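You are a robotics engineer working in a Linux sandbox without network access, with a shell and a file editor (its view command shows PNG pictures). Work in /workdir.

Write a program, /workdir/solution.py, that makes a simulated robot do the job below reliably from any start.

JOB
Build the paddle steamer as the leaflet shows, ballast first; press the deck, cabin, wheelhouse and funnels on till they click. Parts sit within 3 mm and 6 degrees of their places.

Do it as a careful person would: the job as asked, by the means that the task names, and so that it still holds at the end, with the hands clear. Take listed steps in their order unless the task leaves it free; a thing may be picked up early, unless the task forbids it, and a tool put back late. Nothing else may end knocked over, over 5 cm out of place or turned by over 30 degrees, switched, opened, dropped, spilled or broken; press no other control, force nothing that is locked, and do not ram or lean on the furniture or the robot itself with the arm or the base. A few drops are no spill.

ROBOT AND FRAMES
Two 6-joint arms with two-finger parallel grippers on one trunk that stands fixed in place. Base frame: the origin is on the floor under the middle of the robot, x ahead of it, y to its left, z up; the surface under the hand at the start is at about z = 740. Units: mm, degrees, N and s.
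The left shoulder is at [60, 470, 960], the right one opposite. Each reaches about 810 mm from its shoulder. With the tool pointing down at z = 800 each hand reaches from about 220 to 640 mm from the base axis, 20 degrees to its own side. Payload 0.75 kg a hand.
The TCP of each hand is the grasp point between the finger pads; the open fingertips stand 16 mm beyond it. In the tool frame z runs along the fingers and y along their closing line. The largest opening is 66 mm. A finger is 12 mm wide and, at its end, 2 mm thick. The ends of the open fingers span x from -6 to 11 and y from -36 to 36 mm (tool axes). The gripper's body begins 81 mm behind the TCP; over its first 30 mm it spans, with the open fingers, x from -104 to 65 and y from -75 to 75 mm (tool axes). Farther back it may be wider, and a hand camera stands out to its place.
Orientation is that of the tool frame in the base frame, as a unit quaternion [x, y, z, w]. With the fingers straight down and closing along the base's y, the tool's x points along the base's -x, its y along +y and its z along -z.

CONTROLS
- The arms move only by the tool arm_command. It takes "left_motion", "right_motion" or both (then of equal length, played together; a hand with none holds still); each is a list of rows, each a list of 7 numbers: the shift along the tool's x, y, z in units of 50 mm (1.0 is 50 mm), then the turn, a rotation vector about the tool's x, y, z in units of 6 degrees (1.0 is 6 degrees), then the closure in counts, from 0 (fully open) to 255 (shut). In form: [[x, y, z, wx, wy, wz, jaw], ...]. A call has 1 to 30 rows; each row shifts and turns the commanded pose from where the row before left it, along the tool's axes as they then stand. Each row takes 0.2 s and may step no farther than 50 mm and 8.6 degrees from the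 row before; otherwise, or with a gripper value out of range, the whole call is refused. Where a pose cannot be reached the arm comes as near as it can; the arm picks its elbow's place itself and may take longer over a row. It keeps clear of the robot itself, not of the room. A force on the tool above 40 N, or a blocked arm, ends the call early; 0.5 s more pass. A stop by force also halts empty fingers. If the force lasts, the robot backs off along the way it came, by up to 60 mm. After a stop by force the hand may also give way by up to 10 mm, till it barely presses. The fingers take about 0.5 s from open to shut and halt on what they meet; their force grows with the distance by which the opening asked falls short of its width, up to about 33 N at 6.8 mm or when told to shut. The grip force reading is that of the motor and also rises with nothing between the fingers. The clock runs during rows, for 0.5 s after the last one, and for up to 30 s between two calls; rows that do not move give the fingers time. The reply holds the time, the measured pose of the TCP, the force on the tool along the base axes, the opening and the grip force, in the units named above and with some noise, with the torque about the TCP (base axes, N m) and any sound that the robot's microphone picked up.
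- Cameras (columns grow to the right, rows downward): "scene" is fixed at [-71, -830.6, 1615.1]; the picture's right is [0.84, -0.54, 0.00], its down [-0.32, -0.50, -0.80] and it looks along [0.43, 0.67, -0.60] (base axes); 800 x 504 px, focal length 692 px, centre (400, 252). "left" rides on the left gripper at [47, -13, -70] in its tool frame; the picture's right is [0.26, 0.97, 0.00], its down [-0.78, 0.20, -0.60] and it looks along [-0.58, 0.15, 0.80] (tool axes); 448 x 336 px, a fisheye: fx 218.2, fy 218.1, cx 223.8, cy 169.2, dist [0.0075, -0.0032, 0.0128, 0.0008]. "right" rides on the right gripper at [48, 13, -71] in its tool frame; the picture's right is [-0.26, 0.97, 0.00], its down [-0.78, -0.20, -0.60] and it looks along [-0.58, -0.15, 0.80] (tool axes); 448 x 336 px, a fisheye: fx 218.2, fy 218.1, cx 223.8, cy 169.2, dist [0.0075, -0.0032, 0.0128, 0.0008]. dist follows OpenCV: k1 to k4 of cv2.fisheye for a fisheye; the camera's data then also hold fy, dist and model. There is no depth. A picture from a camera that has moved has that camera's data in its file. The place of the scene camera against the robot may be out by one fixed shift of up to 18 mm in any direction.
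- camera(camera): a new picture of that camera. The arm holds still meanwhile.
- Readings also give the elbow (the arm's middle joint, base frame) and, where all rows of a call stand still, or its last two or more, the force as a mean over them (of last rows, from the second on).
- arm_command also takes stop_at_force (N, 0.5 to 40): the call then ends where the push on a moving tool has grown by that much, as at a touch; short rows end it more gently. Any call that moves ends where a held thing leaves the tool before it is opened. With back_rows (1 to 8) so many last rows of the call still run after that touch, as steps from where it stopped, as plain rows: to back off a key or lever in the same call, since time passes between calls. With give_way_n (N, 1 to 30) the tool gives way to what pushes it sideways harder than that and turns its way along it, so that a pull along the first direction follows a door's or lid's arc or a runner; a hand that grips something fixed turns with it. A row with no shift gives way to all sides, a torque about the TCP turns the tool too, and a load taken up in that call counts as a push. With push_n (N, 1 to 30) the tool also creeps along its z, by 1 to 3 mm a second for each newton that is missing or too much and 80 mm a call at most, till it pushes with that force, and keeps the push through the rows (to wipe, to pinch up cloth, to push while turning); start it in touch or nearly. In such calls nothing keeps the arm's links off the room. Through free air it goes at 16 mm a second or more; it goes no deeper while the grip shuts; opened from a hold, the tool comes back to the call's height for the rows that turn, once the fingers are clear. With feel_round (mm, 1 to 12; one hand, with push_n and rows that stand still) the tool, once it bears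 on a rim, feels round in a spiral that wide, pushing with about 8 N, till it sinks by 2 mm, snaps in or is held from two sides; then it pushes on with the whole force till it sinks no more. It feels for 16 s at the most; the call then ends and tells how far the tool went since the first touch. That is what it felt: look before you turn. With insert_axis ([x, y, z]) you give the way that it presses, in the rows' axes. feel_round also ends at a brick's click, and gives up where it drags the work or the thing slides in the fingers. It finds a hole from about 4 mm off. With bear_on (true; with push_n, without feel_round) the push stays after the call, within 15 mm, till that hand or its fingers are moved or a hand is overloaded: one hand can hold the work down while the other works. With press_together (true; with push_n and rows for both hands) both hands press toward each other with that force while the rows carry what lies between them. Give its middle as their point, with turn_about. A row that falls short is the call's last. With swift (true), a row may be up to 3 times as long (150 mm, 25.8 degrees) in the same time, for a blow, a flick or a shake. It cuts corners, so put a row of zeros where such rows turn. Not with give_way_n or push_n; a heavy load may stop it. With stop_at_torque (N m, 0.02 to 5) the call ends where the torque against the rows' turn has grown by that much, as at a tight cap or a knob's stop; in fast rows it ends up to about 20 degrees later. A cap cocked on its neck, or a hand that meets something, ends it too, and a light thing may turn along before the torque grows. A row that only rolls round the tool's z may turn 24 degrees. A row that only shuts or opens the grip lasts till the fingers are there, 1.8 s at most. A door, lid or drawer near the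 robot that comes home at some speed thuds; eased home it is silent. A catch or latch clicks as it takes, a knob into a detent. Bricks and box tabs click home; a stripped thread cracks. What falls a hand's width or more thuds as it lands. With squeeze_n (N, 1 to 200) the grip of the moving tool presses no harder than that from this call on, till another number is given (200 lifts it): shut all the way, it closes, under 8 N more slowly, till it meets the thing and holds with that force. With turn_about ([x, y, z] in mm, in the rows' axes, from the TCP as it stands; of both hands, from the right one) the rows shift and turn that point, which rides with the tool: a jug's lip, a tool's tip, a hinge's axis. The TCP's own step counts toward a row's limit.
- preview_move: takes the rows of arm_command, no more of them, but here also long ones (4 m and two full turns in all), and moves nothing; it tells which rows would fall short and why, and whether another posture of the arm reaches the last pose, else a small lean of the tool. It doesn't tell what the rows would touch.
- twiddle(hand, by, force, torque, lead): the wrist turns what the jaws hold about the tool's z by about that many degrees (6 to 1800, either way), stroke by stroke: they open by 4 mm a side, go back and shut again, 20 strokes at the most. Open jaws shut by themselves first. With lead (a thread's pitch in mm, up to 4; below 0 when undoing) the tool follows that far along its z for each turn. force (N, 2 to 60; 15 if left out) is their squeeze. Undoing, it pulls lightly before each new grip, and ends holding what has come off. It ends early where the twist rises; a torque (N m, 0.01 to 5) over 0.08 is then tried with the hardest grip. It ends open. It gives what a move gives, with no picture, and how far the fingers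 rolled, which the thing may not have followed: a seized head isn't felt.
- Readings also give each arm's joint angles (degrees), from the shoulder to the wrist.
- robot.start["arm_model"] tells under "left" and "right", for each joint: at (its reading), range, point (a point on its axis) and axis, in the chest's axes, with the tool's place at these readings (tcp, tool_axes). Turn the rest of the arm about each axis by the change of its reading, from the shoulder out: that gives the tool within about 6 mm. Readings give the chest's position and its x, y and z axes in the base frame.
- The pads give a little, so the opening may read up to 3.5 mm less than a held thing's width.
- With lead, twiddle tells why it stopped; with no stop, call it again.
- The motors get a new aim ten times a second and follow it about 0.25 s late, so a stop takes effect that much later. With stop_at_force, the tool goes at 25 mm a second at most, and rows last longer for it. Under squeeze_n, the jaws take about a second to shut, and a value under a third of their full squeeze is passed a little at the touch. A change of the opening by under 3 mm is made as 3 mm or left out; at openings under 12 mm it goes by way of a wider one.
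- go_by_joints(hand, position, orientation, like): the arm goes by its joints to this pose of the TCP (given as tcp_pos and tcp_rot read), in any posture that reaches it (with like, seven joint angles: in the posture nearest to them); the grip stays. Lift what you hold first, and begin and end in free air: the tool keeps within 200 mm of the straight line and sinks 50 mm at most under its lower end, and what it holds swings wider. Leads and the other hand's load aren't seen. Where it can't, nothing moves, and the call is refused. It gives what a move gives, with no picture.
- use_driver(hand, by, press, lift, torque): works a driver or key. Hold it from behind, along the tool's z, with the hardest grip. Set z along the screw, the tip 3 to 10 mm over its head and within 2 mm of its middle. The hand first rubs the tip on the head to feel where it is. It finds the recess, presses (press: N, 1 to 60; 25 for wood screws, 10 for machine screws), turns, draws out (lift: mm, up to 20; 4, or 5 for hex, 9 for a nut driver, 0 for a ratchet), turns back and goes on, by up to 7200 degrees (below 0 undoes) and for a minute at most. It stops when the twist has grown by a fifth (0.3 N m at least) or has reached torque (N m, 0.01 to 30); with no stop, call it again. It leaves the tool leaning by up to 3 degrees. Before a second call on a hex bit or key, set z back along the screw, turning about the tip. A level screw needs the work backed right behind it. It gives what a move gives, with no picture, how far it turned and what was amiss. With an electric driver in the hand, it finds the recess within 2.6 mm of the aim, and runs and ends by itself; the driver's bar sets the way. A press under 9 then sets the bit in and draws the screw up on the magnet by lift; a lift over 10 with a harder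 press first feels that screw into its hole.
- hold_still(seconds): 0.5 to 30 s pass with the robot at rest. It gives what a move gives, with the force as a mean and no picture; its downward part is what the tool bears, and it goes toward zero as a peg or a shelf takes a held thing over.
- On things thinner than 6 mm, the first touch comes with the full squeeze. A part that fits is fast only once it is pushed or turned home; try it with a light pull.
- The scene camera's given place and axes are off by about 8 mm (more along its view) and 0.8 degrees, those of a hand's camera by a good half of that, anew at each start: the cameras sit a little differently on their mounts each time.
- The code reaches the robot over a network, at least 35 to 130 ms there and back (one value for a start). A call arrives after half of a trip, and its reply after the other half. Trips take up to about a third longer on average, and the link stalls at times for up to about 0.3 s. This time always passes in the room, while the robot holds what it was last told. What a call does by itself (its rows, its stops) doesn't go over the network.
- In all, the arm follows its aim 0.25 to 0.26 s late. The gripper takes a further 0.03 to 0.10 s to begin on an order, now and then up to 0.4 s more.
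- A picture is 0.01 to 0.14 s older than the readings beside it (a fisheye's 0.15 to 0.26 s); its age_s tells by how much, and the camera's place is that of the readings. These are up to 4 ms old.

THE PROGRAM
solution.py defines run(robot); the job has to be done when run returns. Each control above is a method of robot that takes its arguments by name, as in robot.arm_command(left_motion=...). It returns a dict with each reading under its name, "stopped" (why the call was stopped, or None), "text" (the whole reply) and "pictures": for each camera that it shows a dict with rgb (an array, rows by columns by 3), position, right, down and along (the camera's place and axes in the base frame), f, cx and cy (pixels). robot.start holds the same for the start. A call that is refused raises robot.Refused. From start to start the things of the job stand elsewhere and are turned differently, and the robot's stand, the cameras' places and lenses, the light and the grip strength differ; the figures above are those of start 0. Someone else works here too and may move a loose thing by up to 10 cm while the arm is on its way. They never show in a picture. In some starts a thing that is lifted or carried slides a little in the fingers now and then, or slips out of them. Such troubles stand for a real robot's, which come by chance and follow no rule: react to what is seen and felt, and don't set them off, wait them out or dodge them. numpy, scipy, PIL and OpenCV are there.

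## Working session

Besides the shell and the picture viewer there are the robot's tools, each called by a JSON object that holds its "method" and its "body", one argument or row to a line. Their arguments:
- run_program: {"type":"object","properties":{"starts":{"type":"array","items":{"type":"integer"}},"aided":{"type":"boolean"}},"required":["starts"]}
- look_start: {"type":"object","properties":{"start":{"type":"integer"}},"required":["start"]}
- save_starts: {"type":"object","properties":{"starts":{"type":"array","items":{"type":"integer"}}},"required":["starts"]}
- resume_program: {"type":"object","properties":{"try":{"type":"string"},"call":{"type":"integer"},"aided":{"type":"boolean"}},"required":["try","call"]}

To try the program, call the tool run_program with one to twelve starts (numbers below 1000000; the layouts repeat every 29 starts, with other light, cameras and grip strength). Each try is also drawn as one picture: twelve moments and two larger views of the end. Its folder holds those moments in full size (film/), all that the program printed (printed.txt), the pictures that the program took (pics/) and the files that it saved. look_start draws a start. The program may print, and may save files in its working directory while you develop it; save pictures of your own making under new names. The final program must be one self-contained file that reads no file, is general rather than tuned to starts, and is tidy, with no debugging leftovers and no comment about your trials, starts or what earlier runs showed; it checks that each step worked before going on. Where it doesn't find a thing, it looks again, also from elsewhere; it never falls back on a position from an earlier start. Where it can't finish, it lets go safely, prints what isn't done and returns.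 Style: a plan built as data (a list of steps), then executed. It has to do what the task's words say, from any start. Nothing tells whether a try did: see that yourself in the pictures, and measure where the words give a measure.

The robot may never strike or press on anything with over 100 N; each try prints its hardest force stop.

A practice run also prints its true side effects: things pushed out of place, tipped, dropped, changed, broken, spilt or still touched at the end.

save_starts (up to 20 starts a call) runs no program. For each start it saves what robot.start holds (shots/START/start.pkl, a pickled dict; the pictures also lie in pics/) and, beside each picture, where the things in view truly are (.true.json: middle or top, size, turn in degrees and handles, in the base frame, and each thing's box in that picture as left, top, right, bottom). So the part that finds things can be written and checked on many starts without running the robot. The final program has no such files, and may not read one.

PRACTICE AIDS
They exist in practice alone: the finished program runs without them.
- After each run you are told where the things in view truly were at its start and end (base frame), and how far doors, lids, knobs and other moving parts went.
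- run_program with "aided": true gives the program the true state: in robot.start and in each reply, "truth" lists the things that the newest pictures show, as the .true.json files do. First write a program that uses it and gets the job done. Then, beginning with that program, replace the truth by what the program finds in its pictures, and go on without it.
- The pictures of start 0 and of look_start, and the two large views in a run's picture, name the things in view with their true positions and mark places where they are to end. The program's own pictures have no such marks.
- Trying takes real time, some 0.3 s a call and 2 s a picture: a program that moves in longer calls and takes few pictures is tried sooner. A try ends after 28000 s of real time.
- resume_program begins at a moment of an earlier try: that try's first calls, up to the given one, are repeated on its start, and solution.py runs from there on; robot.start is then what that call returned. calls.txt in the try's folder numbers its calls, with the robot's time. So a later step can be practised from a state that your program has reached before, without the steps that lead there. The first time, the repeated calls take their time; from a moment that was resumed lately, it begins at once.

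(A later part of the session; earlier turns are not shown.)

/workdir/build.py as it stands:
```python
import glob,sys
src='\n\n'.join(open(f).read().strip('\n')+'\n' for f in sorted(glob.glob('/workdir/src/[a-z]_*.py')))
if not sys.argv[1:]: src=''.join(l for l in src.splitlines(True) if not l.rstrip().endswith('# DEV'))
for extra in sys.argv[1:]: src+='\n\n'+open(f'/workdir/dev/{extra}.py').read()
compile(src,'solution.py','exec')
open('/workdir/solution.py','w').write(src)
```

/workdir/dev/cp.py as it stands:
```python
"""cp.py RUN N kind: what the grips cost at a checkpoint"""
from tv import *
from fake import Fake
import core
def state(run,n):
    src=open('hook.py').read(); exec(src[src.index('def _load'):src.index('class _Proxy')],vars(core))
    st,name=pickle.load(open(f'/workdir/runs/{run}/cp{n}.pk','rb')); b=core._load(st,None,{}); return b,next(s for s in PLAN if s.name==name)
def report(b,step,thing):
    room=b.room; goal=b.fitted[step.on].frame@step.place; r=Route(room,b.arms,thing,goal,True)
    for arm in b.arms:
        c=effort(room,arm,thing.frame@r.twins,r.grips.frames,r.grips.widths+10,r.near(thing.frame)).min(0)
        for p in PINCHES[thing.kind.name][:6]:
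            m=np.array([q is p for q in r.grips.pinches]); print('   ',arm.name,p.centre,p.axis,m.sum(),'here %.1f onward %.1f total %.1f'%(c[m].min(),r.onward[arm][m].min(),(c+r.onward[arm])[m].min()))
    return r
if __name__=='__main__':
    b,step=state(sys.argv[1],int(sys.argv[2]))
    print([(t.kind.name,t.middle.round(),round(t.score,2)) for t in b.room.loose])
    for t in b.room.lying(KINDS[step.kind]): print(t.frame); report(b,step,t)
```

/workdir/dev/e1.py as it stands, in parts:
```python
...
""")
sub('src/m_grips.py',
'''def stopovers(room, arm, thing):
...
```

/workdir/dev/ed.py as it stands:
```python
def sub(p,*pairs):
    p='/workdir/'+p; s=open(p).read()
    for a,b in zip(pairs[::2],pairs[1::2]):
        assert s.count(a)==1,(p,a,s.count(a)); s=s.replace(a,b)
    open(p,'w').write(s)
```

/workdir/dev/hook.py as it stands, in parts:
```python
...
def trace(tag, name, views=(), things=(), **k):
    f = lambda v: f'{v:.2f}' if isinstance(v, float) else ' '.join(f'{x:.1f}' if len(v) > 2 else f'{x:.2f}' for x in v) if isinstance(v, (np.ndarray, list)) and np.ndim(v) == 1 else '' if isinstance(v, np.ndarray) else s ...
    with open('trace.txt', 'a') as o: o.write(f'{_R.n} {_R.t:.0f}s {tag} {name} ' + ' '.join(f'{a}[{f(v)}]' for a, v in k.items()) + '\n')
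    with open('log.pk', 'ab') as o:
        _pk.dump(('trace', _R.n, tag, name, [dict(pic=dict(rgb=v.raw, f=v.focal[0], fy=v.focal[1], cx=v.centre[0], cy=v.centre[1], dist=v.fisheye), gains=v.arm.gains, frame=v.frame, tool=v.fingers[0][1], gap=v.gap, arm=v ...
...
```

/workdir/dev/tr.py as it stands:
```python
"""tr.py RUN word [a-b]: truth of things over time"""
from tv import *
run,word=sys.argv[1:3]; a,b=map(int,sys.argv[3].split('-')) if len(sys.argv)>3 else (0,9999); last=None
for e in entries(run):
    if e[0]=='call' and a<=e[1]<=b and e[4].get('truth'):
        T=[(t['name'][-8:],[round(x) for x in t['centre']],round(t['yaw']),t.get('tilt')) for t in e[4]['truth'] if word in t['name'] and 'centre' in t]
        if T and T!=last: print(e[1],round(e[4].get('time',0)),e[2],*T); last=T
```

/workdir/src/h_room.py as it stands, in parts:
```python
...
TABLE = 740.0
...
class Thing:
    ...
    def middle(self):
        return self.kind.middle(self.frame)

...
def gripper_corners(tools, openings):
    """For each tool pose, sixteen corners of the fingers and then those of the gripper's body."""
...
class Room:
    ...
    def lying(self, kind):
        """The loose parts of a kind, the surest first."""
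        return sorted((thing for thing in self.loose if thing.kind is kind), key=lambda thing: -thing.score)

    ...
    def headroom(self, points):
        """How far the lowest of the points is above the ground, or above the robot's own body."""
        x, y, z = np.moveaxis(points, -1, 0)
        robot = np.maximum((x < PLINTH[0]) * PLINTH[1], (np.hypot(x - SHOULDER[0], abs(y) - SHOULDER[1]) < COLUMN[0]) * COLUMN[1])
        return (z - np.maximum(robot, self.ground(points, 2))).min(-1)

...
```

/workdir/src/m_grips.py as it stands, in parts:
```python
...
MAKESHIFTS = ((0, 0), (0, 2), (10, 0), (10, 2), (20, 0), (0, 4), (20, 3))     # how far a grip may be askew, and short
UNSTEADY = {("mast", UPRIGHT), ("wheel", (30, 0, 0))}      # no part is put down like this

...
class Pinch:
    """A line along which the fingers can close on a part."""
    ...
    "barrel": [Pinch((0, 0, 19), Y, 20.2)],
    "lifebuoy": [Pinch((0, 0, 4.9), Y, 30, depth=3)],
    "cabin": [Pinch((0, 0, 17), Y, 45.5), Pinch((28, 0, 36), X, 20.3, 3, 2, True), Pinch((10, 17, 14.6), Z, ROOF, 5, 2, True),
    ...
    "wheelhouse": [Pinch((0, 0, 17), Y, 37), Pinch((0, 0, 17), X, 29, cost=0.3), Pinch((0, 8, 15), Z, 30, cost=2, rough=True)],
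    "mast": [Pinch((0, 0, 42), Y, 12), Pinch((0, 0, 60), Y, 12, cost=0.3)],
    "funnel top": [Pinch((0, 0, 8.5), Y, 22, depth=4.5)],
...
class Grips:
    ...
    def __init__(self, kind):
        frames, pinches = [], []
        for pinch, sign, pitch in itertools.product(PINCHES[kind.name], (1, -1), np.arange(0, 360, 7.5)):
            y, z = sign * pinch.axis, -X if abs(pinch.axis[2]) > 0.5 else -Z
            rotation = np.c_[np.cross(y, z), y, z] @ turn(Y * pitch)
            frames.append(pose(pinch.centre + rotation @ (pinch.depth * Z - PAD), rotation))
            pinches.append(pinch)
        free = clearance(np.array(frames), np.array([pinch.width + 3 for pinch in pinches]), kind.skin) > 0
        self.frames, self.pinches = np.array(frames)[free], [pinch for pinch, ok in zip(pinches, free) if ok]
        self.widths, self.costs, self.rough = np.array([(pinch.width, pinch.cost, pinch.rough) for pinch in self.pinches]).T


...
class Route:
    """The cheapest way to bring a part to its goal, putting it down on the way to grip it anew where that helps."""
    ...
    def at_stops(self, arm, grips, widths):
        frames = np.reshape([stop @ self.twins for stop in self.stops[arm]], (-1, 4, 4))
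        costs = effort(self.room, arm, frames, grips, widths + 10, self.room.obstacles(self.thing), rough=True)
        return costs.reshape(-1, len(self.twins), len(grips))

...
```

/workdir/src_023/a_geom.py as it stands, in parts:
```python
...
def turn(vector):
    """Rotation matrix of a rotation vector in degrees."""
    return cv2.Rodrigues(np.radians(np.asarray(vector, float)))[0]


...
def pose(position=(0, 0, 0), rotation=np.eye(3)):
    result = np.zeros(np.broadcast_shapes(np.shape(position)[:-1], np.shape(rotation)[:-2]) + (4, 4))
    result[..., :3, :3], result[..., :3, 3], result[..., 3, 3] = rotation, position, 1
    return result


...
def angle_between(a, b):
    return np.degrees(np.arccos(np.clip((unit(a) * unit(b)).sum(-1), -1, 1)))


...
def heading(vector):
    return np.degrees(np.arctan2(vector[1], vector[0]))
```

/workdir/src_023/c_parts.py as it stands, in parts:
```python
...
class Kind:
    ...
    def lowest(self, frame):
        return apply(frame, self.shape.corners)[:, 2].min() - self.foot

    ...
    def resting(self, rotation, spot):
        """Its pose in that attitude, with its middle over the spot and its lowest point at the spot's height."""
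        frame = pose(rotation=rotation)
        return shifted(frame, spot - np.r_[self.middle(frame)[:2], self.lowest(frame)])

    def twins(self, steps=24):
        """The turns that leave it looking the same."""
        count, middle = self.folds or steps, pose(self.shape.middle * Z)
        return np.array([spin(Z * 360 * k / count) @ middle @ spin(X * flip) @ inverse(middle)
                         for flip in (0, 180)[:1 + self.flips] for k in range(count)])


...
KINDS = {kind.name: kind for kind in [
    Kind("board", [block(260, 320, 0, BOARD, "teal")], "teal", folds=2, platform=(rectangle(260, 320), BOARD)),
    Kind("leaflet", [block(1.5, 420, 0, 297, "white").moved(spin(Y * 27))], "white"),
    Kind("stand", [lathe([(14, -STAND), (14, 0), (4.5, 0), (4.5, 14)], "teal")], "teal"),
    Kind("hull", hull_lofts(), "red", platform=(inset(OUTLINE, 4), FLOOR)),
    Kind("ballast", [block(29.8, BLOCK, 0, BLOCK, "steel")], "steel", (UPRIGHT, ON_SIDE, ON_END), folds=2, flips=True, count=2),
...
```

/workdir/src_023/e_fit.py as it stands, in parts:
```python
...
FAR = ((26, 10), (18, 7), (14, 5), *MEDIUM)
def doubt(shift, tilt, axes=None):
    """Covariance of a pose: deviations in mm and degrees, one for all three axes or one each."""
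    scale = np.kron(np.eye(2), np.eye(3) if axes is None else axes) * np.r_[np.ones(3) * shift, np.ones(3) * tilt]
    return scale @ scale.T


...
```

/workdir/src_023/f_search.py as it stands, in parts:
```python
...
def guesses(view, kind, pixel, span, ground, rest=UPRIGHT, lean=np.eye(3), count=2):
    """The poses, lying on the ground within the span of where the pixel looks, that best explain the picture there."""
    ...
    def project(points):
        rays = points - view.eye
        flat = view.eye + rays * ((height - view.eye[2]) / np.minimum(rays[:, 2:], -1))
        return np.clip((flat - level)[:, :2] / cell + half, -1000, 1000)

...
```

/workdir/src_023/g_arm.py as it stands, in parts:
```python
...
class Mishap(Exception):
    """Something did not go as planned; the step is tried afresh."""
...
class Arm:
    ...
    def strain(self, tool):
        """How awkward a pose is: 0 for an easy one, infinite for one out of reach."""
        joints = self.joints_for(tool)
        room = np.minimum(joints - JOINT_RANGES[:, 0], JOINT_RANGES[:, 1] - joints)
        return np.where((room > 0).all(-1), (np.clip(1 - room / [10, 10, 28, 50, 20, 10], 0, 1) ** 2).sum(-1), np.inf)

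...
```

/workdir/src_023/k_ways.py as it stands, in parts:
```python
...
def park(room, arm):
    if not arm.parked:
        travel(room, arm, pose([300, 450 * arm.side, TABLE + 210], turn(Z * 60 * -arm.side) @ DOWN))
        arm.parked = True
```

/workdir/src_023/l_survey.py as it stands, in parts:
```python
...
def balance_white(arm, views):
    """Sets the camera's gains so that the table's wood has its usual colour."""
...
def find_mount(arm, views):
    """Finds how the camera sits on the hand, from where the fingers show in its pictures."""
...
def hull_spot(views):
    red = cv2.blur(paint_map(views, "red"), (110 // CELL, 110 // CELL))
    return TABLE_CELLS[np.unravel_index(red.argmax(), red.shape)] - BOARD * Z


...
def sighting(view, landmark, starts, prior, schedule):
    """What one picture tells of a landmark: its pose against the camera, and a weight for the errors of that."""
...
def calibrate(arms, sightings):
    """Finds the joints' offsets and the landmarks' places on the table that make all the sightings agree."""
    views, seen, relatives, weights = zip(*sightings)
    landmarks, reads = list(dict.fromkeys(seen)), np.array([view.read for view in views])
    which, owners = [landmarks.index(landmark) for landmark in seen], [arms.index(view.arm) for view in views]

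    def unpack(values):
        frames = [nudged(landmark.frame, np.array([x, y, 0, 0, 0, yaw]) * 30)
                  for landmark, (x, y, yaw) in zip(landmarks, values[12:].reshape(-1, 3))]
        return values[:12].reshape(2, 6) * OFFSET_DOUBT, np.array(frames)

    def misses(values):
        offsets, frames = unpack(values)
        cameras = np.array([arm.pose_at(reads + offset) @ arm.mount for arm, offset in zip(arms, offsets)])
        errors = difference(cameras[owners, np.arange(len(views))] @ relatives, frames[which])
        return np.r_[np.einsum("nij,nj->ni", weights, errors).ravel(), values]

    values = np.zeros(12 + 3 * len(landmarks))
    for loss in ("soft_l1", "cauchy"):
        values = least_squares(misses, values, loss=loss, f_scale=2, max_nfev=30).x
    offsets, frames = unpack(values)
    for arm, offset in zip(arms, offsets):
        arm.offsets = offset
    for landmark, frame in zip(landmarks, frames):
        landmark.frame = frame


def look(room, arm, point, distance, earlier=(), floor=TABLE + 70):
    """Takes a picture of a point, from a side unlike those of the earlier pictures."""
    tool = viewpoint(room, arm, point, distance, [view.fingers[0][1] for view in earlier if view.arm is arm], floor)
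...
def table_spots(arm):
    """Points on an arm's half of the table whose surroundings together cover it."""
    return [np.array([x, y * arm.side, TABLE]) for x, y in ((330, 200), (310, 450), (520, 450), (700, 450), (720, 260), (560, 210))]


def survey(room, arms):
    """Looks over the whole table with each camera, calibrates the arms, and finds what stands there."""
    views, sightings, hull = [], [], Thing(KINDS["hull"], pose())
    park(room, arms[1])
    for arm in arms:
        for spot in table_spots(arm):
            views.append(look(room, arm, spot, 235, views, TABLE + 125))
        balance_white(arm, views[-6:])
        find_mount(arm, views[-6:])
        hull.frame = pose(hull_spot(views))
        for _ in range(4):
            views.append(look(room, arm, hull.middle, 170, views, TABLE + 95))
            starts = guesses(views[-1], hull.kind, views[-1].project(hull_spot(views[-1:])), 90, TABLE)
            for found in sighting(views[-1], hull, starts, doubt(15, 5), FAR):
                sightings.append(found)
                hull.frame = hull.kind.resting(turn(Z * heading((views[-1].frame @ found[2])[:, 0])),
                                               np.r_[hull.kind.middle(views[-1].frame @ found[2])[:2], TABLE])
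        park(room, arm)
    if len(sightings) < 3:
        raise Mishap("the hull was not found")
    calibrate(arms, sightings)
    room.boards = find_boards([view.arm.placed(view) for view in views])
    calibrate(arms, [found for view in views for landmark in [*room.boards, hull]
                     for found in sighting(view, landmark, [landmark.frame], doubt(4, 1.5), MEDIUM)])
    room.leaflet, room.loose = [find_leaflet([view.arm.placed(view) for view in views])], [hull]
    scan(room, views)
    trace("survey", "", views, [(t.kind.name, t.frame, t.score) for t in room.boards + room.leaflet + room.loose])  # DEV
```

```bash
cd /workdir/dev; export OMP_NUM_THREADS=1 OPENBLAS_NUM_THREADS=1; cat > q5.py <<'EOF'
from cp import *
np.set_printoptions(precision=1,suppress=True,linewidth=220)
b,step=state('023_start35',616); room=b.room; kind=KINDS[step.kind]
t=room.lying(kind)[0]; r=Route(room,b.arms,t,b.fitted[step.on].frame@step.place,True)
ang=angle_between(r.grips.frames[:,:3,2],-Z).round()
for a in b.arms:
    A=r.at_stops(a,r.grips.frames,r.grips.widths).min(1)
    for x in (38,45,53,60,127,135): print(a.name,x,A[1:13][:,ang==x].min(1), r.onward[a][ang==x])
s=r.stops[a][1]; print(s, kind.lowest(s))
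for k in np.flatnonzero(ang==45):
    T=s@r.twins@r.grips.frames[k]; tilt=angle_between(T[:,:3,2],-Z); j=tilt.argmin(); c=gripper_corners(T[j][None],32); print(tilt[j],a.strain(T[j]),room.headroom(c[:,:16]),room.headroom(c[:,16:]), (c[0,:16,2]-740).round(1))
EOF
python q5.py
```

```text
left 38 [inf inf inf inf inf inf inf inf inf inf inf inf] [4.5 4.3 4.5 4.3]
left 45 [1.2 1.2 2.4 inf 2.1 1.2 1.2 1.2 2.4 inf 2.1 1.2] [8.2 5.  8.2 5. ]
left 53 [0.7 0.7 1.1 1.1 1.1 0.7 0.7 0.7 1.1 1.1 1.1 0.7] [10.8 10.8 10.8 10.8]
left 60 [0.4 0.4 0.5 0.5 0.5 0.4 0.4 0.4 0.5 0.5 0.5 0.4] [12.3 12.3 12.3 12.3]
left 127 [0.7 0.7 1.1 1.1 1.1 0.7 0.7 0.7 1.1 1.1 1.1 0.7] [10.8 10.8 10.8 10.8]
left 135 [1.2 1.2 2.4 inf 2.1 1.2 1.2 1.2 2.4 inf 2.1 1.2] [8.2 8.2 8.2 8.2]
right 38 [inf inf inf inf inf inf inf inf inf inf inf inf] [4.5 4.3 4.5 4.3]
right 45 [1.2 1.2 1.5 inf 2.4 1.2 1.2 1.2 1.5 inf 2.4 1.2] [inf  5. inf  5.]
right 53 [0.7 0.7 0.8 1.1 1.1 0.7 0.7 0.7 0.8 1.1 1.1 0.7] [inf inf inf inf]
right 60 [0.4 0.4 0.4 0.5 0.5 0.4 0.4 0.4 0.4 0.5 0.5 0.4] [inf inf inf inf]
right 127 [0.7 0.7 0.8 1.1 1.1 0.7 0.7 0.7 0.8 1.1 1.1 0.7] [inf inf inf inf]
right 135 [1.2 1.2 1.5 inf 2.4 1.2 1.2 1.2 1.5 inf 2.4 1.2] [8.3 inf 8.3 inf]
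[[   1.     0.     0.   420. ]
 [   0.     0.    -1.  -452.5]
 [   0.     1.     0.   751. ]
 [   0.     0.     0.     1. ]] 740.0
45.00000000011462 0.0 [4.3] [14.5] [75.8 75.8 37.8 37.8 60.8 60.8 33.4 33.4 36.7 36.7 19.2 19.2 11.3 11.3  4.3  4.3]
45.000000000114596 0.0 [4.4] [0.5] [33.5 33.5 71.5 71.5 27.2 27.2 54.6 54.6 15.8 15.8 33.3 33.3  4.4  4.4 11.4 11.4]
45.00000000011462 0.0 [4.3] [14.5] [75.8 75.8 37.8 37.8 60.8 60.8 33.4 33.4 36.7 36.7 19.2 19.2 11.3 11.3  4.3  4.3]
45.000000000114596 0.0 [4.4] [0.5] [33.5 33.5 71.5 71.5 27.2 27.2 54.6 54.6 15.8 15.8 33.3 33.3  4.4  4.4 11.4 11.4]
```

```bash
cd /workdir/dev; export OMP_NUM_THREADS=1 OPENBLAS_NUM_THREADS=1; cat > e2.py <<'EOF'
from ed import sub
sub('src/m_grips.py',
"(1, -1), np.arange(0, 360, 7.5)):","(1, -1), PITCHES):",
"UNSTEADY = {","PITCHES = [start + step for start in range(0, 360, 90) for step in (*np.arange(0, 90, 7.5), 41.5, 48.5)]\nUNSTEADY = {",
'''Pinch((0, 0, 60), Y, 12, cost=0.3)],''','''Pinch((0, 0, 60), Y, 12, cost=0.3), Pinch((0, 0, 52), Y, 12, 2, 1)],''',
'''[Pinch((0, 0, 4.9), Y, 30, depth=3)],''','''[Pinch((0, 0, 4.9), Y, 30, depth=3), Pinch((0, 0, 4.9), Y, 30, 0, 2, True)],''',
)
EOF
python e2.py; time python mc.py 023_start35
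```

```text
ballast ['(0, 0, 0): makeshift 1 bad 1', '(90, 0, 0): makeshift 1 bad 3', '(0, 90, 0): makeshift 1 bad 1']
wheel ['(90, 0, 0): makeshift 0 bad 0', '(30, 0, 0): makeshift 9 bad 0']
deck ['(0, 0, 0): makeshift 0 bad 0']
barrel ['(0, 0, 0): makeshift 1 bad 0', '(90, 0, 0): makeshift 5 bad 7']
lifebuoy ['(0, 0, 0): makeshift 1 bad 2']
cabin ['(0, 0, 0): makeshift 0 bad 0', '(90, 0, 0): makeshift 3 bad 9', '(-90, 0, 0): makeshift 2 bad 3']
funnel ['(0, 0, 0): makeshift 1 bad 1', '(90, 0, 0): makeshift 1 bad 3', '(180, 0, 0): makeshift 0 bad 3']
wheelhouse ['(0, 0, 0): makeshift 4 bad 3', '(86, 0, 0): makeshift 4 bad 1', '(0, 86, 0): makeshift 3 bad 3', '(180, 0, 0): makeshift 10 bad 14']
mast ['(0, 0, 0): makeshift 0 bad 0', '(90, 0, 0): makeshift 9 bad 5']
funnel top ['(0, 0, 0): makeshift 2 bad 0', '(90, 0, 0): makeshift 4 bad 4']
pennant ['(0, 0, 0): makeshift 0 bad 5', '(82, -8.4, 8.4): makeshift 1 bad 11', '(-82, -8.4, -8.4): makeshift 3 bad 11']
real	3m38.584s
user	3m29.867s
sys	0m3.441s
```

```bash
cd /workdir/dev; export OMP_NUM_THREADS=1 OPENBLAS_NUM_THREADS=1; cat > e3.py <<'EOF'
from ed import sub
s=open('/workdir/src/l_survey.py').read(); old=s[s.index('def survey('):s.index('    room.boards = find_boards')]
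sub('src/l_survey.py',old,
'''def sight_hull(room, arms, hull, views):
    """Close looks at the hull. The arms take turns, so that the sightings disagree if it is moved meanwhile."""
    sightings = []
    for arm, count in ((arms[1], 2), (arms[0], 4), (arms[1], 2)):
        arm.offsets = np.zeros(6)
        for _ in range(count):
            view = look(room, arm, hull.middle, 170, views, TABLE + 95)
            views.append(view)
            starts = guesses(view, hull.kind, view.project(hull_spot([view])), 90, TABLE)
            for found in sighting(view, hull, starts, doubt(15, 5), FAR):
                sightings.append(found)
                seen = view.frame @ found[2]
                hull.frame = hull.kind.resting(turn(Z * heading(seen[:, 0])), np.r_[hull.kind.middle(seen)[:2], TABLE])
        park(room, arm)
    return sightings


def survey(room, arms):
    """Looks over the whole table with each camera, calibrates the arms, and finds what stands there."""
    views = []
    for arm, other in (arms, arms[::-1]):
        park(room, other)
        for spot in table_spots(arm):
            views.append(look(room, arm, spot, 235, views, TABLE + 125))
        balance_white(arm, views[-6:])
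        find_mount(arm, views[-6:])
    hull = Thing(KINDS["hull"], pose(hull_spot(views)))
    for tolerance in (14, 14, np.inf):
        sightings = sight_hull(room, arms, hull, views)
        if len(sightings) >= 3 and calibrate(arms, sightings) < tolerance:
            break
    else:
        raise Mishap("the hull was not found")
''',
'''    """Finds the joints' offsets and the landmarks' places on the table that make all the sightings agree."""''',
'''    """Finds the joints' offsets and the landmarks' places that make the sightings agree; returns the worst miss."""''',
'''        landmark.frame = frame

''','''        landmark.frame = frame
    trace("calibrated", "", n=len(views), worst=abs(misses(values)).max(), offsets=offsets.ravel())  # DEV
    return abs(misses(values)).max()

''')
EOF
python e3.py; cd ..; python build.py hook; grep -n "views\[-6:\]\|\[6:10\]" dev/*.py | head -5
```

```text
dev/cal.py:18:    S=[s for v in V[6:10]+V[16:20] for s in sighting(v,hull,[hull.frame],doubt(15,5),FAR)]
dev/e3.py:28:        balance_white(arm, views[-6:])
dev/e3.py:29:        find_mount(arm, views[-6:])
```

{"method": "run_program", "body": {
  "starts": [29,33,34,36,37,38,40,42],
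  "aided": true
}}

```text
start 29: the program ran to its end; ended at 1317 s after 696 calls; force stops 0; side effects: none; picture: runs/024_start29/film.png
truly, at the start (base frame, mm): toy steamer hull middle [540.0, 2.0, 760.0], turned -152.0 degrees; ballast block middle [508.0, 385.0, 758.0], turned -94.0 degrees; ballast block middle [558.0, 307.0, 758.0], turned -20.0 degrees; paddle wheel middle [519.0, 481.0, 774.0], turned -94.0 degrees; funnel top middle [496.0, -137.0, 747.0], turned -128.0 degrees; toy lifebuoy middle [500.0, -195.0, 760.0], turned -90.0 degrees; toy barrel middle [308.0, -262.0, 754.0], turned 124.0 degrees; funnel top middle [580.0, -275.0, 755.0], turned -90.0 degrees; toy lifebuoy middle [500.0, -275.0, 760.0], turned -90.0 degrees; toy barrel middle [446.0, -198.0, 762.0], turned -27.0 degrees; toy mast middle [610.0, -360.0, 796.0], turned -90.0 degrees; toy pennant middle [372.0, -291.0, 751.0], turned 117.0 degrees; steamer deck middle [719.0, 394.0, 761.0], turned -94.0 degrees; steamer cabin middle [618.0, 458.0, 770.0], turned -94.0 degrees; wheelhouse middle [609.0, 328.0, 763.0], turned -94.0 degrees; steamer funnel middle [646.0, -236.0, 758.0], turned -175.0 degrees
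truly, at the end (base frame, mm): toy steamer hull middle [279.0, -26.0, 760.0], turned -90.0 degrees; paddle wheel middle [280.0, 90.0, 770.0], turned 90.0 degrees; funnel top middle [279.0, -22.0, 852.0], turned 49.0 degrees; toy lifebuoy middle [257.0, 37.0, 783.0], turned -135.0 degrees; toy barrel middle [300.0, -95.0, 792.0], turned -118.0 degrees; funnel top middle [279.0, 4.0, 852.0], turned 89.0 degrees; toy lifebuoy middle [304.0, 39.0, 783.0], turned 135.0 degrees; toy barrel middle [256.0, -94.0, 792.0], turned -12.0 degrees; toy mast middle [278.0, -128.0, 826.0], turned -168.0 degrees; toy pennant middle [278.0, -117.0, 859.0], turned -90.0 degrees; steamer deck middle [279.0, -50.0, 781.0], turned -91.0 degrees; steamer cabin middle [279.0, -26.0, 800.0], turned -90.0 degrees; wheelhouse middle [279.0, -54.0, 823.0], turned -90.0 degrees; steamer funnel middle [279.0, -22.0, 831.0], turned -134.0 degrees; steamer funnel middle [279.0, 5.0, 831.0], turned -17.0 degrees; small toy parts board middle [540.0, -280.0, 751.0], turned -90.0 degrees
The paddle steamer is built.
calls 696 time 1316 cpu 132

start 33: the program ran to its end; ended at 1283 s after 652 calls; force stops 0; side effects: none; picture: runs/024_start33/film.png
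truly, at the start (base frame, mm): toy steamer hull middle [482.0, 13.0, 760.0], turned -48.0 degrees; ballast block middle [540.0, 338.0, 758.0], turned -81.0 degrees; ballast block middle [540.0, 286.0, 758.0], turned 3.0 degrees; paddle wheel middle [530.0, 434.0, 774.0], turned -81.0 degrees; funnel top middle [580.0, -195.0, 755.0], turned -90.0 degrees; toy lifebuoy middle [500.0, -195.0, 760.0], turned -90.0 degrees; toy barrel middle [491.0, -424.0, 754.0], turned 88.0 degrees; funnel top middle [580.0, -275.0, 755.0], turned -90.0 degrees; toy lifebuoy middle [500.0, -275.0, 760.0], turned -90.0 degrees; toy barrel middle [241.0, -314.0, 754.0], turned 51.0 degrees; toy mast middle [610.0, -360.0, 796.0], turned -90.0 degrees; toy pennant middle [433.0, -338.0, 759.0], turned -169.0 degrees; steamer deck middle [744.0, 393.0, 761.0], turned -81.0 degrees; steamer cabin middle [631.0, 433.0, 770.0], turned -81.0 degrees; wheelhouse middle [614.0, 270.0, 763.0], turned -53.0 degrees; steamer funnel middle [572.0, -238.0, 758.0], turned -69.0 degrees
truly, at the end (base frame, mm): toy steamer hull middle [275.0, -15.0, 760.0], turned -91.0 degrees; paddle wheel middle [276.0, 103.0, 770.0], turned 89.0 degrees; funnel top middle [580.0, -195.0, 755.0], turned -90.0 degrees; toy lifebuoy middle [251.0, 49.0, 783.0], turned 76.0 degrees; toy barrel middle [297.0, -83.0, 792.0], turned -92.0 degrees; funnel top middle [580.0, -275.0, 755.0], turned -90.0 degrees; toy lifebuoy middle [301.0, 50.0, 783.0], turned 45.0 degrees; toy barrel middle [252.0, -82.0, 792.0], turned 65.0 degrees; toy mast middle [610.0, -360.0, 796.0], turned -90.0 degrees; toy pennant middle [433.0, -338.0, 759.0], turned -169.0 degrees; steamer deck middle [275.0, -39.0, 781.0], turned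 -91.0 degrees; steamer cabin middle [275.0, -15.0, 800.0], turned -91.0 degrees; wheelhouse middle [614.0, 270.0, 763.0], turned -53.0 degrees; steamer funnel middle [276.0, 16.0, 831.0], turned -18.0 degrees; steamer funnel middle [717.0, -228.0, 753.0], turned 42.0 degrees; small toy parts board middle [540.0, -280.0, 751.0], turned -90.0 degrees
fore funnel: the funnel cannot be gripped where it lies
fore funnel: the funnel cannot be gripped where it lies
fore funnel: the funnel cannot be gripped where it lies
fore funnel: the funnel cannot be gripped where it lies
fore funnel: the funnel cannot be gripped where it lies
fore funnel: the funnel cannot be gripped where it lies
fore funnel: the funnel cannot be gripped where it lies
fore funnel: the funnel cannot be gripped where it lies
fore funnel: the funnel cannot be gripped where it lies
fore funnel: the funnel cannot be gripped where it lies
fore funnel: the funnel cannot be gripped where it lies
fore funnel: the funnel cannot be gripped where it lies
fore funnel: the funnel cannot be gripped where it lies
fore funnel: the funnel cannot be gripped where it lies
fore funnel: the funnel cannot be gripped where it lies
fore funnel: the funnel cannot be gripped where it lies
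fore funnel: the funnel cannot be gripped where it lies
fore funnel: the funnel cannot be gripped where it lies
fore funnel: the funnel cannot be gripped where it lies
fore funnel: the funnel cannot be gripped where it lies
fore funnel: the funnel cannot be gripped where it lies
fore funnel: the funnel cannot be gripped where it lies
fore funnel: the funnel cannot be gripped where it lies
fore funnel: the funnel cannot be gripped where it lies
fore funnel: the funnel cannot be gripped where it lies
Stopping: the fore funnel could not be fitted.
Not done: fore funnel, wheelhouse, mast, aft funnel top, fore funnel top, pennant
calls 652 time 1283 cpu 193

start 34: the program ran to its end; ended at 1458 s after 763 calls; force stops 0; side effects: none; picture: runs/024_start34/film.png
truly, at the start (base frame, mm): toy steamer hull middle [531.0, 35.0, 760.0], turned 16.0 degrees; ballast block middle [559.0, 309.0, 758.0], turned 174.0 degrees; ballast block middle [498.0, 236.0, 750.0], turned 45.0 degrees; paddle wheel middle [528.0, 482.0, 774.0], turned -91.0 degrees; funnel top middle [597.0, -233.0, 755.0], turned 80.0 degrees; toy lifebuoy middle [500.0, -195.0, 760.0], turned -90.0 degrees; toy barrel middle [402.0, -397.0, 762.0], turned -163.0 degrees; funnel top middle [580.0, -275.0, 755.0], turned -90.0 degrees; toy lifebuoy middle [500.0, -275.0, 760.0], turned -90.0 degrees; toy barrel middle [458.0, -327.0, 762.0], turned -117.0 degrees; toy mast middle [610.0, -360.0, 796.0], turned -90.0 degrees; toy pennant middle [309.0, -225.0, 751.0], turned -144.0 degrees; steamer deck middle [732.0, 406.0, 761.0], turned -91.0 degrees; steamer cabin middle [628.0, 465.0, 770.0], turned -91.0 degrees; wheelhouse middle [656.0, 305.0, 763.0], turned -3.0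 degrees; steamer funnel middle [663.0, -217.0, 758.0], turned -93.0 degrees
truly, at the end (base frame, mm): toy steamer hull middle [286.0, -13.0, 760.0], turned -91.0 degrees; paddle wheel middle [287.0, 104.0, 770.0], turned -91.0 degrees; funnel top middle [286.0, 17.0, 852.0], turned 172.0 degrees; toy lifebuoy middle [263.0, 51.0, 783.0], turned -75.0 degrees; toy barrel middle [263.0, -80.0, 792.0], turned 122.0 degrees; funnel top middle [286.0, -9.0, 852.0], turned 76.0 degrees; toy lifebuoy middle [310.0, 50.0, 783.0], turned 165.0 degrees; toy barrel middle [307.0, -81.0, 792.0], turned -57.0 degrees; toy mast middle [285.0, -115.0, 826.0], turned 135.0 degrees; toy pennant middle [285.0, -103.0, 859.0], turned -92.0 degrees; steamer deck middle [286.0, -37.0, 781.0], turned -91.0 degrees; steamer cabin middle [286.0, -13.0, 800.0], turned -91.0 degrees; wheelhouse middle [286.0, -41.0, 823.0], turned -90.0 degrees; steamer funnel middle [286.0, 18.0, 831.0], turned -32.0 degrees; steamer funnel middle [286.0, -9.0, 831.0], turned -172.0 degrees; small toy parts board middle [539.0, -281.0, 751.0], turned -90.0 degrees
fore funnel: the funnel is not where it was
The paddle steamer is built.
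calls 763 time 1458 cpu 145

start 36: the program ran to its end; ended at 1391 s after 707 calls; force stops 0; side effects: none; picture: runs/024_start36/film.png
truly, at the start (base frame, mm): toy steamer hull middle [548.0, -12.0, 760.0], turned -69.0 degrees; ballast block middle [518.0, 299.0, 758.0], turned -84.0 degrees; ballast block middle [525.0, 230.0, 758.0], turned -84.0 degrees; paddle wheel middle [513.0, 396.0, 774.0], turned -84.0 degrees; funnel top middle [678.0, -260.0, 755.0], turned 60.0 degrees; toy lifebuoy middle [500.0, -245.0, 760.0], turned -90.0 degrees; toy barrel middle [499.0, -447.0, 762.0], turned -82.0 degrees; funnel top middle [576.0, -250.0, 755.0], turned -140.0 degrees; toy lifebuoy middle [500.0, -325.0, 760.0], turned -90.0 degrees; toy barrel middle [365.0, -465.0, 754.0], turned 61.0 degrees; toy mast middle [610.0, -410.0, 796.0], turned -90.0 degrees; toy pennant middle [368.0, -344.0, 751.0], turned -116.0 degrees; steamer deck middle [724.0, 345.0, 761.0], turned -84.0 degrees; steamer cabin middle [614.0, 390.0, 770.0], turned -84.0 degrees; wheelhouse middle [575.0, 225.0, 763.0], turned -124.0 degrees; steamer funnel middle [633.0, -286.0, 758.0], turned -100.0 degrees
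truly, at the end (base frame, mm): toy steamer hull middle [271.0, -10.0, 760.0], turned -91.0 degrees; paddle wheel middle [275.0, 107.0, 770.0], turned 89.0 degrees; funnel top middle [678.0, -260.0, 755.0], turned 60.0 degrees; toy lifebuoy middle [248.0, 53.0, 783.0], turned 103.0 degrees; toy barrel middle [248.0, -78.0, 792.0], turned -173.0 degrees; funnel top middle [576.0, -250.0, 755.0], turned -140.0 degrees; toy lifebuoy middle [297.0, 54.0, 783.0], turned 59.0 degrees; toy barrel middle [292.0, -78.0, 792.0], turned -30.0 degrees; toy mast middle [610.0, -410.0, 796.0], turned -90.0 degrees; toy pennant middle [368.0, -344.0, 751.0], turned -116.0 degrees; steamer deck middle [270.0, -34.0, 781.0], turned -91.0 degrees; steamer cabin middle [271.0, -10.0, 800.0], turned -91.0 degrees; wheelhouse middle [575.0, 225.0, 763.0], turned -124.0 degrees; steamer funnel middle [275.0, -455.0, 750.0], turned -150.0 degrees; steamer funnel middle [272.0, 21.0, 831.0], turned 178.0 degrees; small toy parts board middle [540.0, -330.0, 751.0], turned -90.0 degrees
port lifebuoy: the port lifebuoy does not go home
Stopping: no funnel was found.
Not done: fore funnel, wheelhouse, mast, aft funnel top, fore funnel top, pennant
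calls 707 time 1391 cpu 133

start 37: the program ran to its end; ended at 1623 s after 822 calls; force stops 0; side effects: none; picture: runs/024_start37/film.png
truly, at the start (base frame, mm): toy steamer hull middle [517.0, 13.0, 760.0], turned 29.0 degrees; ballast block middle [494.0, 348.0, 758.0], turned -7.0 degrees; ballast block middle [491.0, 298.0, 756.0], turned 39.0 degrees; paddle wheel middle [543.0, 501.0, 774.0], turned -103.0 degrees; funnel top middle [563.0, -231.0, 755.0], turned -42.0 degrees; toy lifebuoy middle [500.0, -195.0, 760.0], turned -90.0 degrees; toy barrel middle [341.0, -193.0, 754.0], turned 0.0 degrees; funnel top middle [618.0, -227.0, 755.0], turned -88.0 degrees; toy lifebuoy middle [500.0, -275.0, 760.0], turned -90.0 degrees; toy barrel middle [264.0, -261.0, 754.0], turned 73.0 degrees; toy mast middle [610.0, -360.0, 796.0], turned -90.0 degrees; toy pennant middle [511.0, -423.0, 751.0], turned 176.0 degrees; steamer deck middle [726.0, 385.0, 761.0], turned -103.0 degrees; steamer cabin middle [636.0, 463.0, 770.0], turned -103.0 degrees; wheelhouse middle [610.0, 319.0, 763.0], turned 112.0 degrees; steamer funnel middle [498.0, -121.0, 750.0], turned 107.0 degrees
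truly, at the end (base frame, mm): toy steamer hull middle [280.0, -9.0, 760.0], turned -90.0 degrees; paddle wheel middle [280.0, 108.0, 770.0], turned 90.0 degrees; toy lifebuoy middle [257.0, 57.0, 783.0], turned -105.0 degrees; toy barrel middle [303.0, -76.0, 792.0], turned -106.0 degrees; toy lifebuoy middle [303.0, 54.0, 783.0], turned 90.0 degrees; toy barrel middle [259.0, -76.0, 792.0], turned 57.0 degrees; steamer deck middle [281.0, -33.0, 781.0], turned -90.0 degrees; steamer cabin middle [280.0, -9.0, 800.0], turned -90.0 degrees; wheelhouse middle [281.0, -37.0, 823.0], turned 91.0 degrees; steamer funnel middle [280.0, 22.0, 831.0], turned 91.0 degrees; steamer funnel middle [280.0, -5.0, 831.0], turned 15.0 degrees; small toy parts board middle [540.0, -280.0, 751.0], turned -90.0 degrees; large toy parts board middle [629.0, 409.0, 746.0], turned -103.0 degrees
pennant: the pennant is not where it was
The paddle steamer is built.
calls 822 time 1623 cpu 152

start 38: the program ran to its end; ended at 1803 s after 864 calls; force stops 0; side effects: none; picture: runs/024_start38/film.png
truly, at the start (base frame, mm): toy steamer hull middle [495.0, 39.0, 760.0], turned -10.0 degrees; ballast block middle [498.0, 360.0, 758.0], turned -106.0 degrees; ballast block middle [515.0, 300.0, 758.0], turned 17.0 degrees; paddle wheel middle [529.0, 451.0, 774.0], turned -106.0 degrees; funnel top middle [580.0, -245.0, 755.0], turned -90.0 degrees; toy lifebuoy middle [500.0, -245.0, 760.0], turned -90.0 degrees; toy barrel middle [470.0, -395.0, 762.0], turned -17.0 degrees; funnel top middle [542.0, -277.0, 755.0], turned -168.0 degrees; toy lifebuoy middle [500.0, -325.0, 760.0], turned -90.0 degrees; toy barrel middle [349.0, -396.0, 750.0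], turned -90.0 degrees; toy mast middle [610.0, -410.0, 796.0], turned -90.0 degrees; toy pennant middle [459.0, -249.0, 759.0], turned 89.0 degrees; steamer deck middle [707.0, 325.0, 761.0], turned -106.0 degrees; steamer cabin middle [621.0, 408.0, 770.0], turned -106.0 degrees; wheelhouse middle [585.0, 268.0, 763.0], turned 158.0 degrees; steamer funnel middle [660.0, -245.0, 771.0], turned -90.0 degrees
truly, at the end (base frame, mm): toy steamer hull middle [274.0, -17.0, 760.0], turned -90.0 degrees; paddle wheel middle [274.0, 100.0, 770.0], turned 90.0 degrees; funnel top middle [274.0, -13.0, 852.0], turned 121.0 degrees; toy lifebuoy middle [249.0, 47.0, 783.0], turned -134.0 degrees; toy barrel middle [253.0, -85.0, 792.0], turned -32.0 degrees; funnel top middle [274.0, 15.0, 852.0], turned -165.0 degrees; toy lifebuoy middle [298.0, 48.0, 783.0], turned 90.0 degrees; toy barrel middle [297.0, -84.0, 792.0], turned 94.0 degrees; toy mast middle [274.0, -119.0, 826.0], turned 146.0 degrees; toy pennant middle [274.0, -107.0, 859.0], turned -90.0 degrees; steamer deck middle [274.0, -41.0, 781.0], turned -90.0 degrees; steamer cabin middle [274.0, -17.0, 800.0], turned -90.0 degrees; wheelhouse middle [274.0, -45.0, 823.0], turned 90.0 degrees; steamer funnel middle [274.0, 14.0, 831.0], turned 41.0 degrees; steamer funnel middle [274.0, -13.0, 831.0], turned 122.0 degrees; small toy parts board middle [540.0, -330.0, 751.0], turned -90.0 degrees
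deck: the deck is not where it was
The paddle steamer is built.
calls 864 time 1803 cpu 205

start 40: the program ran to its end; ended at 1396 s after 693 calls; force stops 0; side effects: none; picture: runs/024_start40/film.png
truly, at the start (base frame, mm): toy steamer hull middle [507.0, -98.0, 760.0], turned -158.0 degrees; ballast block middle [548.0, 250.0, 758.0], turned -78.0 degrees; ballast block middle [551.0, 175.0, 758.0], turned -104.0 degrees; paddle wheel middle [532.0, 345.0, 774.0], turned -78.0 degrees; funnel top middle [669.0, -329.0, 755.0], turned 91.0 degrees; toy lifebuoy middle [500.0, -295.0, 760.0], turned -90.0 degrees; toy barrel middle [345.0, -329.0, 754.0], turned 14.0 degrees; funnel top middle [609.0, -336.0, 755.0], turned 47.0 degrees; toy lifebuoy middle [500.0, -375.0, 760.0], turned -90.0 degrees; toy barrel middle [458.0, -460.0, 762.0], turned -47.0 degrees; toy mast middle [610.0, -460.0, 796.0], turned -90.0 degrees; toy pennant middle [392.0, -461.0, 759.0], turned -153.0 degrees; steamer deck middle [748.0, 317.0, 761.0], turned -78.0 degrees; steamer cabin middle [633.0, 350.0, 770.0], turned -78.0 degrees; wheelhouse middle [661.0, 223.0, 763.0], turned -78.0 degrees; steamer funnel middle [561.0, -327.0, 758.0], turned 112.0 degrees
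truly, at the end (base frame, mm): toy steamer hull middle [282.0, -21.0, 760.0], turned -91.0 degrees; paddle wheel middle [283.0, 95.0, 770.0], turned 89.0 degrees; funnel top middle [283.0, 10.0, 852.0], turned 179.0 degrees; toy lifebuoy middle [259.0, 43.0, 783.0], turned -135.0 degrees; toy barrel middle [260.0, -88.0, 792.0], turned 148.0 degrees; funnel top middle [283.0, -16.0, 852.0], turned 93.0 degrees; toy lifebuoy middle [306.0, 43.0, 783.0], turned 74.0 degrees; toy barrel middle [303.0, -90.0, 792.0], turned 42.0 degrees; toy mast middle [281.0, -123.0, 826.0], turned 150.0 degrees; toy pennant middle [282.0, -111.0, 859.0], turned -91.0 degrees; steamer deck middle [282.0, -45.0, 781.0], turned -90.0 degrees; steamer cabin middle [282.0, -21.0, 800.0], turned -91.0 degrees; wheelhouse middle [282.0, -49.0, 823.0], turned -91.0 degrees; steamer funnel middle [283.0, 10.0, 831.0], turned 60.0 degrees; steamer funnel middle [282.0, -17.0, 831.0], turned 15.0 degrees; small toy parts board middle [540.0, -380.0, 751.0], turned -90.0 degrees
The paddle steamer is built.
calls 693 time 1396 cpu 113

start 42: the program ran to its end; ended at 1633 s after 840 calls; force stops 0; side effects: none; picture: runs/024_start42/film.png
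truly, at the start (base frame, mm): toy steamer hull middle [533.0, 25.0, 760.0], turned 140.0 degrees; ballast block middle [564.0, 289.0, 758.0], turned -162.0 degrees; ballast block middle [502.0, 231.0, 750.0], turned -48.0 degrees; paddle wheel middle [547.0, 443.0, 774.0], turned -84.0 degrees; funnel top middle [565.0, -217.0, 755.0], turned -117.0 degrees; toy lifebuoy middle [500.0, -195.0, 760.0], turned -90.0 degrees; toy barrel middle [505.0, -431.0, 754.0], turned -98.0 degrees; funnel top middle [580.0, -275.0, 755.0], turned -90.0 degrees; toy lifebuoy middle [500.0, -275.0, 760.0], turned -90.0 degrees; toy barrel middle [437.0, -318.0, 762.0], turned 150.0 degrees; toy mast middle [610.0, -360.0, 796.0], turned -90.0 degrees; toy pennant middle [387.0, -389.0, 759.0], turned -66.0 degrees; steamer deck middle [758.0, 390.0, 761.0], turned -84.0 degrees; steamer cabin middle [648.0, 436.0, 770.0], turned -84.0 degrees; wheelhouse middle [647.0, 271.0, 763.0], turned -110.0 degrees; steamer funnel middle [669.0, -231.0, 758.0], turned -132.0 degrees
truly, at the end (base frame, mm): toy steamer hull middle [280.0, -18.0, 760.0], turned -90.0 degrees; paddle wheel middle [281.0, 99.0, 770.0], turned 89.0 degrees; funnel top middle [281.0, 13.0, 852.0], turned -25.0 degrees; toy lifebuoy middle [306.0, 46.0, 783.0], turned 15.0 degrees; toy barrel middle [302.0, -86.0, 792.0], turned 68.0 degrees; funnel top middle [280.0, -14.0, 852.0], turned -46.0 degrees; toy lifebuoy middle [257.0, 46.0, 783.0], turned 104.0 degrees; toy barrel middle [257.0, -86.0, 792.0], turned 58.0 degrees; toy mast middle [279.0, -120.0, 826.0], turned -164.0 degrees; toy pennant middle [279.0, -108.0, 859.0], turned -91.0 degrees; steamer deck middle [280.0, -42.0, 781.0], turned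 -90.0 degrees; steamer cabin middle [280.0, -18.0, 800.0], turned -91.0 degrees; wheelhouse middle [280.0, -46.0, 823.0], turned -90.0 degrees; steamer funnel middle [280.0, 13.0, 831.0], turned 139.0 degrees; steamer funnel middle [280.0, -14.0, 831.0], turned -122.0 degrees; small toy parts board middle [540.0, -280.0, 751.0], turned -90.0 degrees
fore ballast: the left arm fell short: stopped in row 4 (left hand): the held thing left the tool; the c
The paddle steamer is built.
calls 840 time 1633 cpu 162
```

```bash
cd /workdir/dev; export OMP_NUM_THREADS=1 OPENBLAS_NUM_THREADS=1; python tr.py 024_start33 "r funnel" | head -40; grep -A70 "== cabin" ../runs/024_start33/trace.txt | grep -v "boat  q" | cut -c1-190 | sed -n 10,60p
```

```text
1 1 go_by_joints ('r funnel', [572, -238, 758], -69, 90)
419 812 arm_command ('r funnel', [571, -239, 786], -68, 90)
420 818 arm_command ('r funnel', [416, -460, 777], 29, 90)
422 819 go_by_joints ('r funnel', [416, -460, 777], 30, 90)
423 821 arm_command ('r funnel', [417, -461, 757], 32, 89)
424 822 arm_command ('r funnel', [416, -460, 752], 32, 89)
425 824 arm_command ('r funnel', [416, -461, 752], 32, 89)
426 825 arm_command ('r funnel', [418, -459, 750], 29, 90)
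441 854 arm_command ('r funnel', [418, -458, 779], 29, 90)
442 861 arm_command ('r funnel', [415, -458, 832], -138, 6)
443 863 arm_command ('r funnel', [416, -459, 788], -136, 1)
446 865 arm_command ('r funnel', [416, -462, 770], -137, 0)
447 867 arm_command ('r funnel', [416, -462, 763], -137, 1)
449 869 arm_command ('r funnel', [416, -461, 763], -137, 0)
461 892 arm_command ('r funnel', [416, -462, 763], -136, 0)
462 894 arm_command ('r funnel', [417, -462, 792], -136, 0)
463 900 arm_command ('r funnel', [275, 19, 867], -17, 0)
466 903 arm_command ('r funnel', [276, 17, 850], -18, 1)
467 904 arm_command ('r funnel', [277, 18, 849], -18, 1)
468 906 arm_command ('r funnel', [275, 17, 849], -18, 0)
469 907 arm_command ('r funnel', [276, 17, 850], -18, 1)
471 909 arm_command ('r funnel', [276, 17, 840], -18, 1)
472 911 arm_command ('r funnel', [276, 17, 832], -17, 1)
473 912 arm_command ('r funnel', [276, 17, 831], -17, 1)
475 915 arm_command ('r funnel', [276, 16, 831], -18, 0)
396 770s in  off[-0.6 0.7 11.0] want[11]
397 772s seat  off[0.3 -0.4 3.0]
398 773s press  push[10] F[0.5 -1.2 8.3] went[-0.1 0.1 -0.5 -0.0 -0.0 -0.0]
399 774s press  push[15] F[0.1 -2.0 13.7] went[-0.3 0.1 -1.0 -0.1 -0.0 -0.1]
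400 775s   !  ['heard: snap'] 
400 775s press  push[20] F[1.3 -1.3 20.8] went[-0.3 0.3 -2.0 -0.1 0.0 0.1]
404 779s == aft funnel cpu[85.76]
412 799s find funnel score[1.53 1.25]
415 806s last funnel score[1.57] moved[0.5 0.0 -0.6 0.1 -0.3 -0.1] cost[8.41] tilt[7.54]
418 810s grip funnel gap[18.60] width[20] miss[0.5 0.6 -0.6 -0.1 0.2 -0.0] shut[-0.2 0.1 -0.1 -0.0 -0.0 0.0]
421 818s held funnel best[0] q[1.6 1.5 1.5 1.5 1.3 1.3] change[-0.2 -0.2 0.4 -0.1 -0.5 -0.0] grip[] plumb[0.1 -0.0 1.0]
421 818s put funnel tilt[6.86] at[408.5 -440.1 750.0]
424 822s down  miss[0.3 -0.1 -0.0 0.0 -0.1 0.1]
427 826s == aft funnel cpu[89.82]
432 835s find funnel score[1.25 1.06]
435 845s last funnel score[1.45] moved[-0.6 -1.1 -0.8 -0.2 -0.2 -0.3] cost[5.10] tilt[37.57]
438 850s touch funnel spare[2.38] rise[0.10] F[0.3 -1.7 2.9]
440 852s grip funnel gap[18.90] width[20] miss[-0.0 0.1 0.6 -0.1 -0.1 0.2] shut[-0.1 -0.0 -0.1 -0.0 -0.0 -0.0]
444 863s held funnel best[1] q[1.4 1.4 1.4 1.4 1.2 1.2] change[-0.3 -0.2 2.6 -0.7 0.5 -0.2] grip[] plumb[-0.6 -0.0 0.8]
444 863s put funnel tilt[53.15] at[420.0 -460.0 740.0]
447 867s down  miss[0.6 -0.5 -0.8 -0.4 -0.5 0.2]
450 871s == aft funnel cpu[93.71]
455 882s find funnel score[1.25 1.21]
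458 888s last funnel score[1.22] moved[0.6 -0.2 -0.4 -0.2 -0.2 1.1] cost[0.31] tilt[0.12]
461 892s grip funnel gap[18.60] width[20] miss[0.6 -0.0 -0.2 -0.1 0.3 -0.3] shut[0.0 -0.2 -0.0 0.0 0.0 0.3]
464 900s held funnel best[0] q[1.1 1.0 1.0 0.9 0.8 0.6] change[0.1 -0.1 0.2 0.1 -0.4 0.0] grip[] plumb[0.0 0.0 1.0]
464 900s aim aft funnel off[-1.2 1.5 37.1 0.0 0.9 0.2]
470 907s held funnel best[0] q[0.8 0.7 0.7 0.7 0.5 0.5] change[0.1 -0.1 0.3 0.0 -0.1 0.0] grip[] plumb[0.0 0.0 1.0]
470 907s aim aft funnel off[0.3 -0.4 20.1 0.2 -0.2 -0.1]
470 907s over  off[0.3 -0.4 20.1]
471 909s in  off[-0.3 -0.7 10.3] want[9.80]
472 911s seat  off[-0.1 -0.4 2.9]
473 912s   !  ['heard: snap'] 
473 912s press  push[10] F[0.9 1.3 10.5] went[-0.2 -0.4 -1.1 -0.1 0.0 0.0]
477 916s == fore funnel cpu[98.19]
483 930s find funnel score[1.33]
483 930s MISHAP the funnel cannot be gripped where it lies 
483 930s == fore funnel cpu[102.25]
490 944s find funnel score[1.39]
490 944s MISHAP the funnel cannot be gripped where it lies 
490 944s == fore funnel cpu[106.29]
497 959s find funnel score[1.36]
497 959s MISHAP the funnel cannot be gripped where it lies 
497 959s == fore funnel cpu[109.95]
504 973s find funnel score[1.36]
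504 973s MISHAP the funnel cannot be gripped where it lies 
504 973s == fore funnel cpu[113.45]
511 987s find funnel score[1.35]
511 987s MISHAP the funnel cannot be gripped where it lies 
511 987s == fore funnel cpu[117.61]
518 1002s find funnel score[1.41]
```

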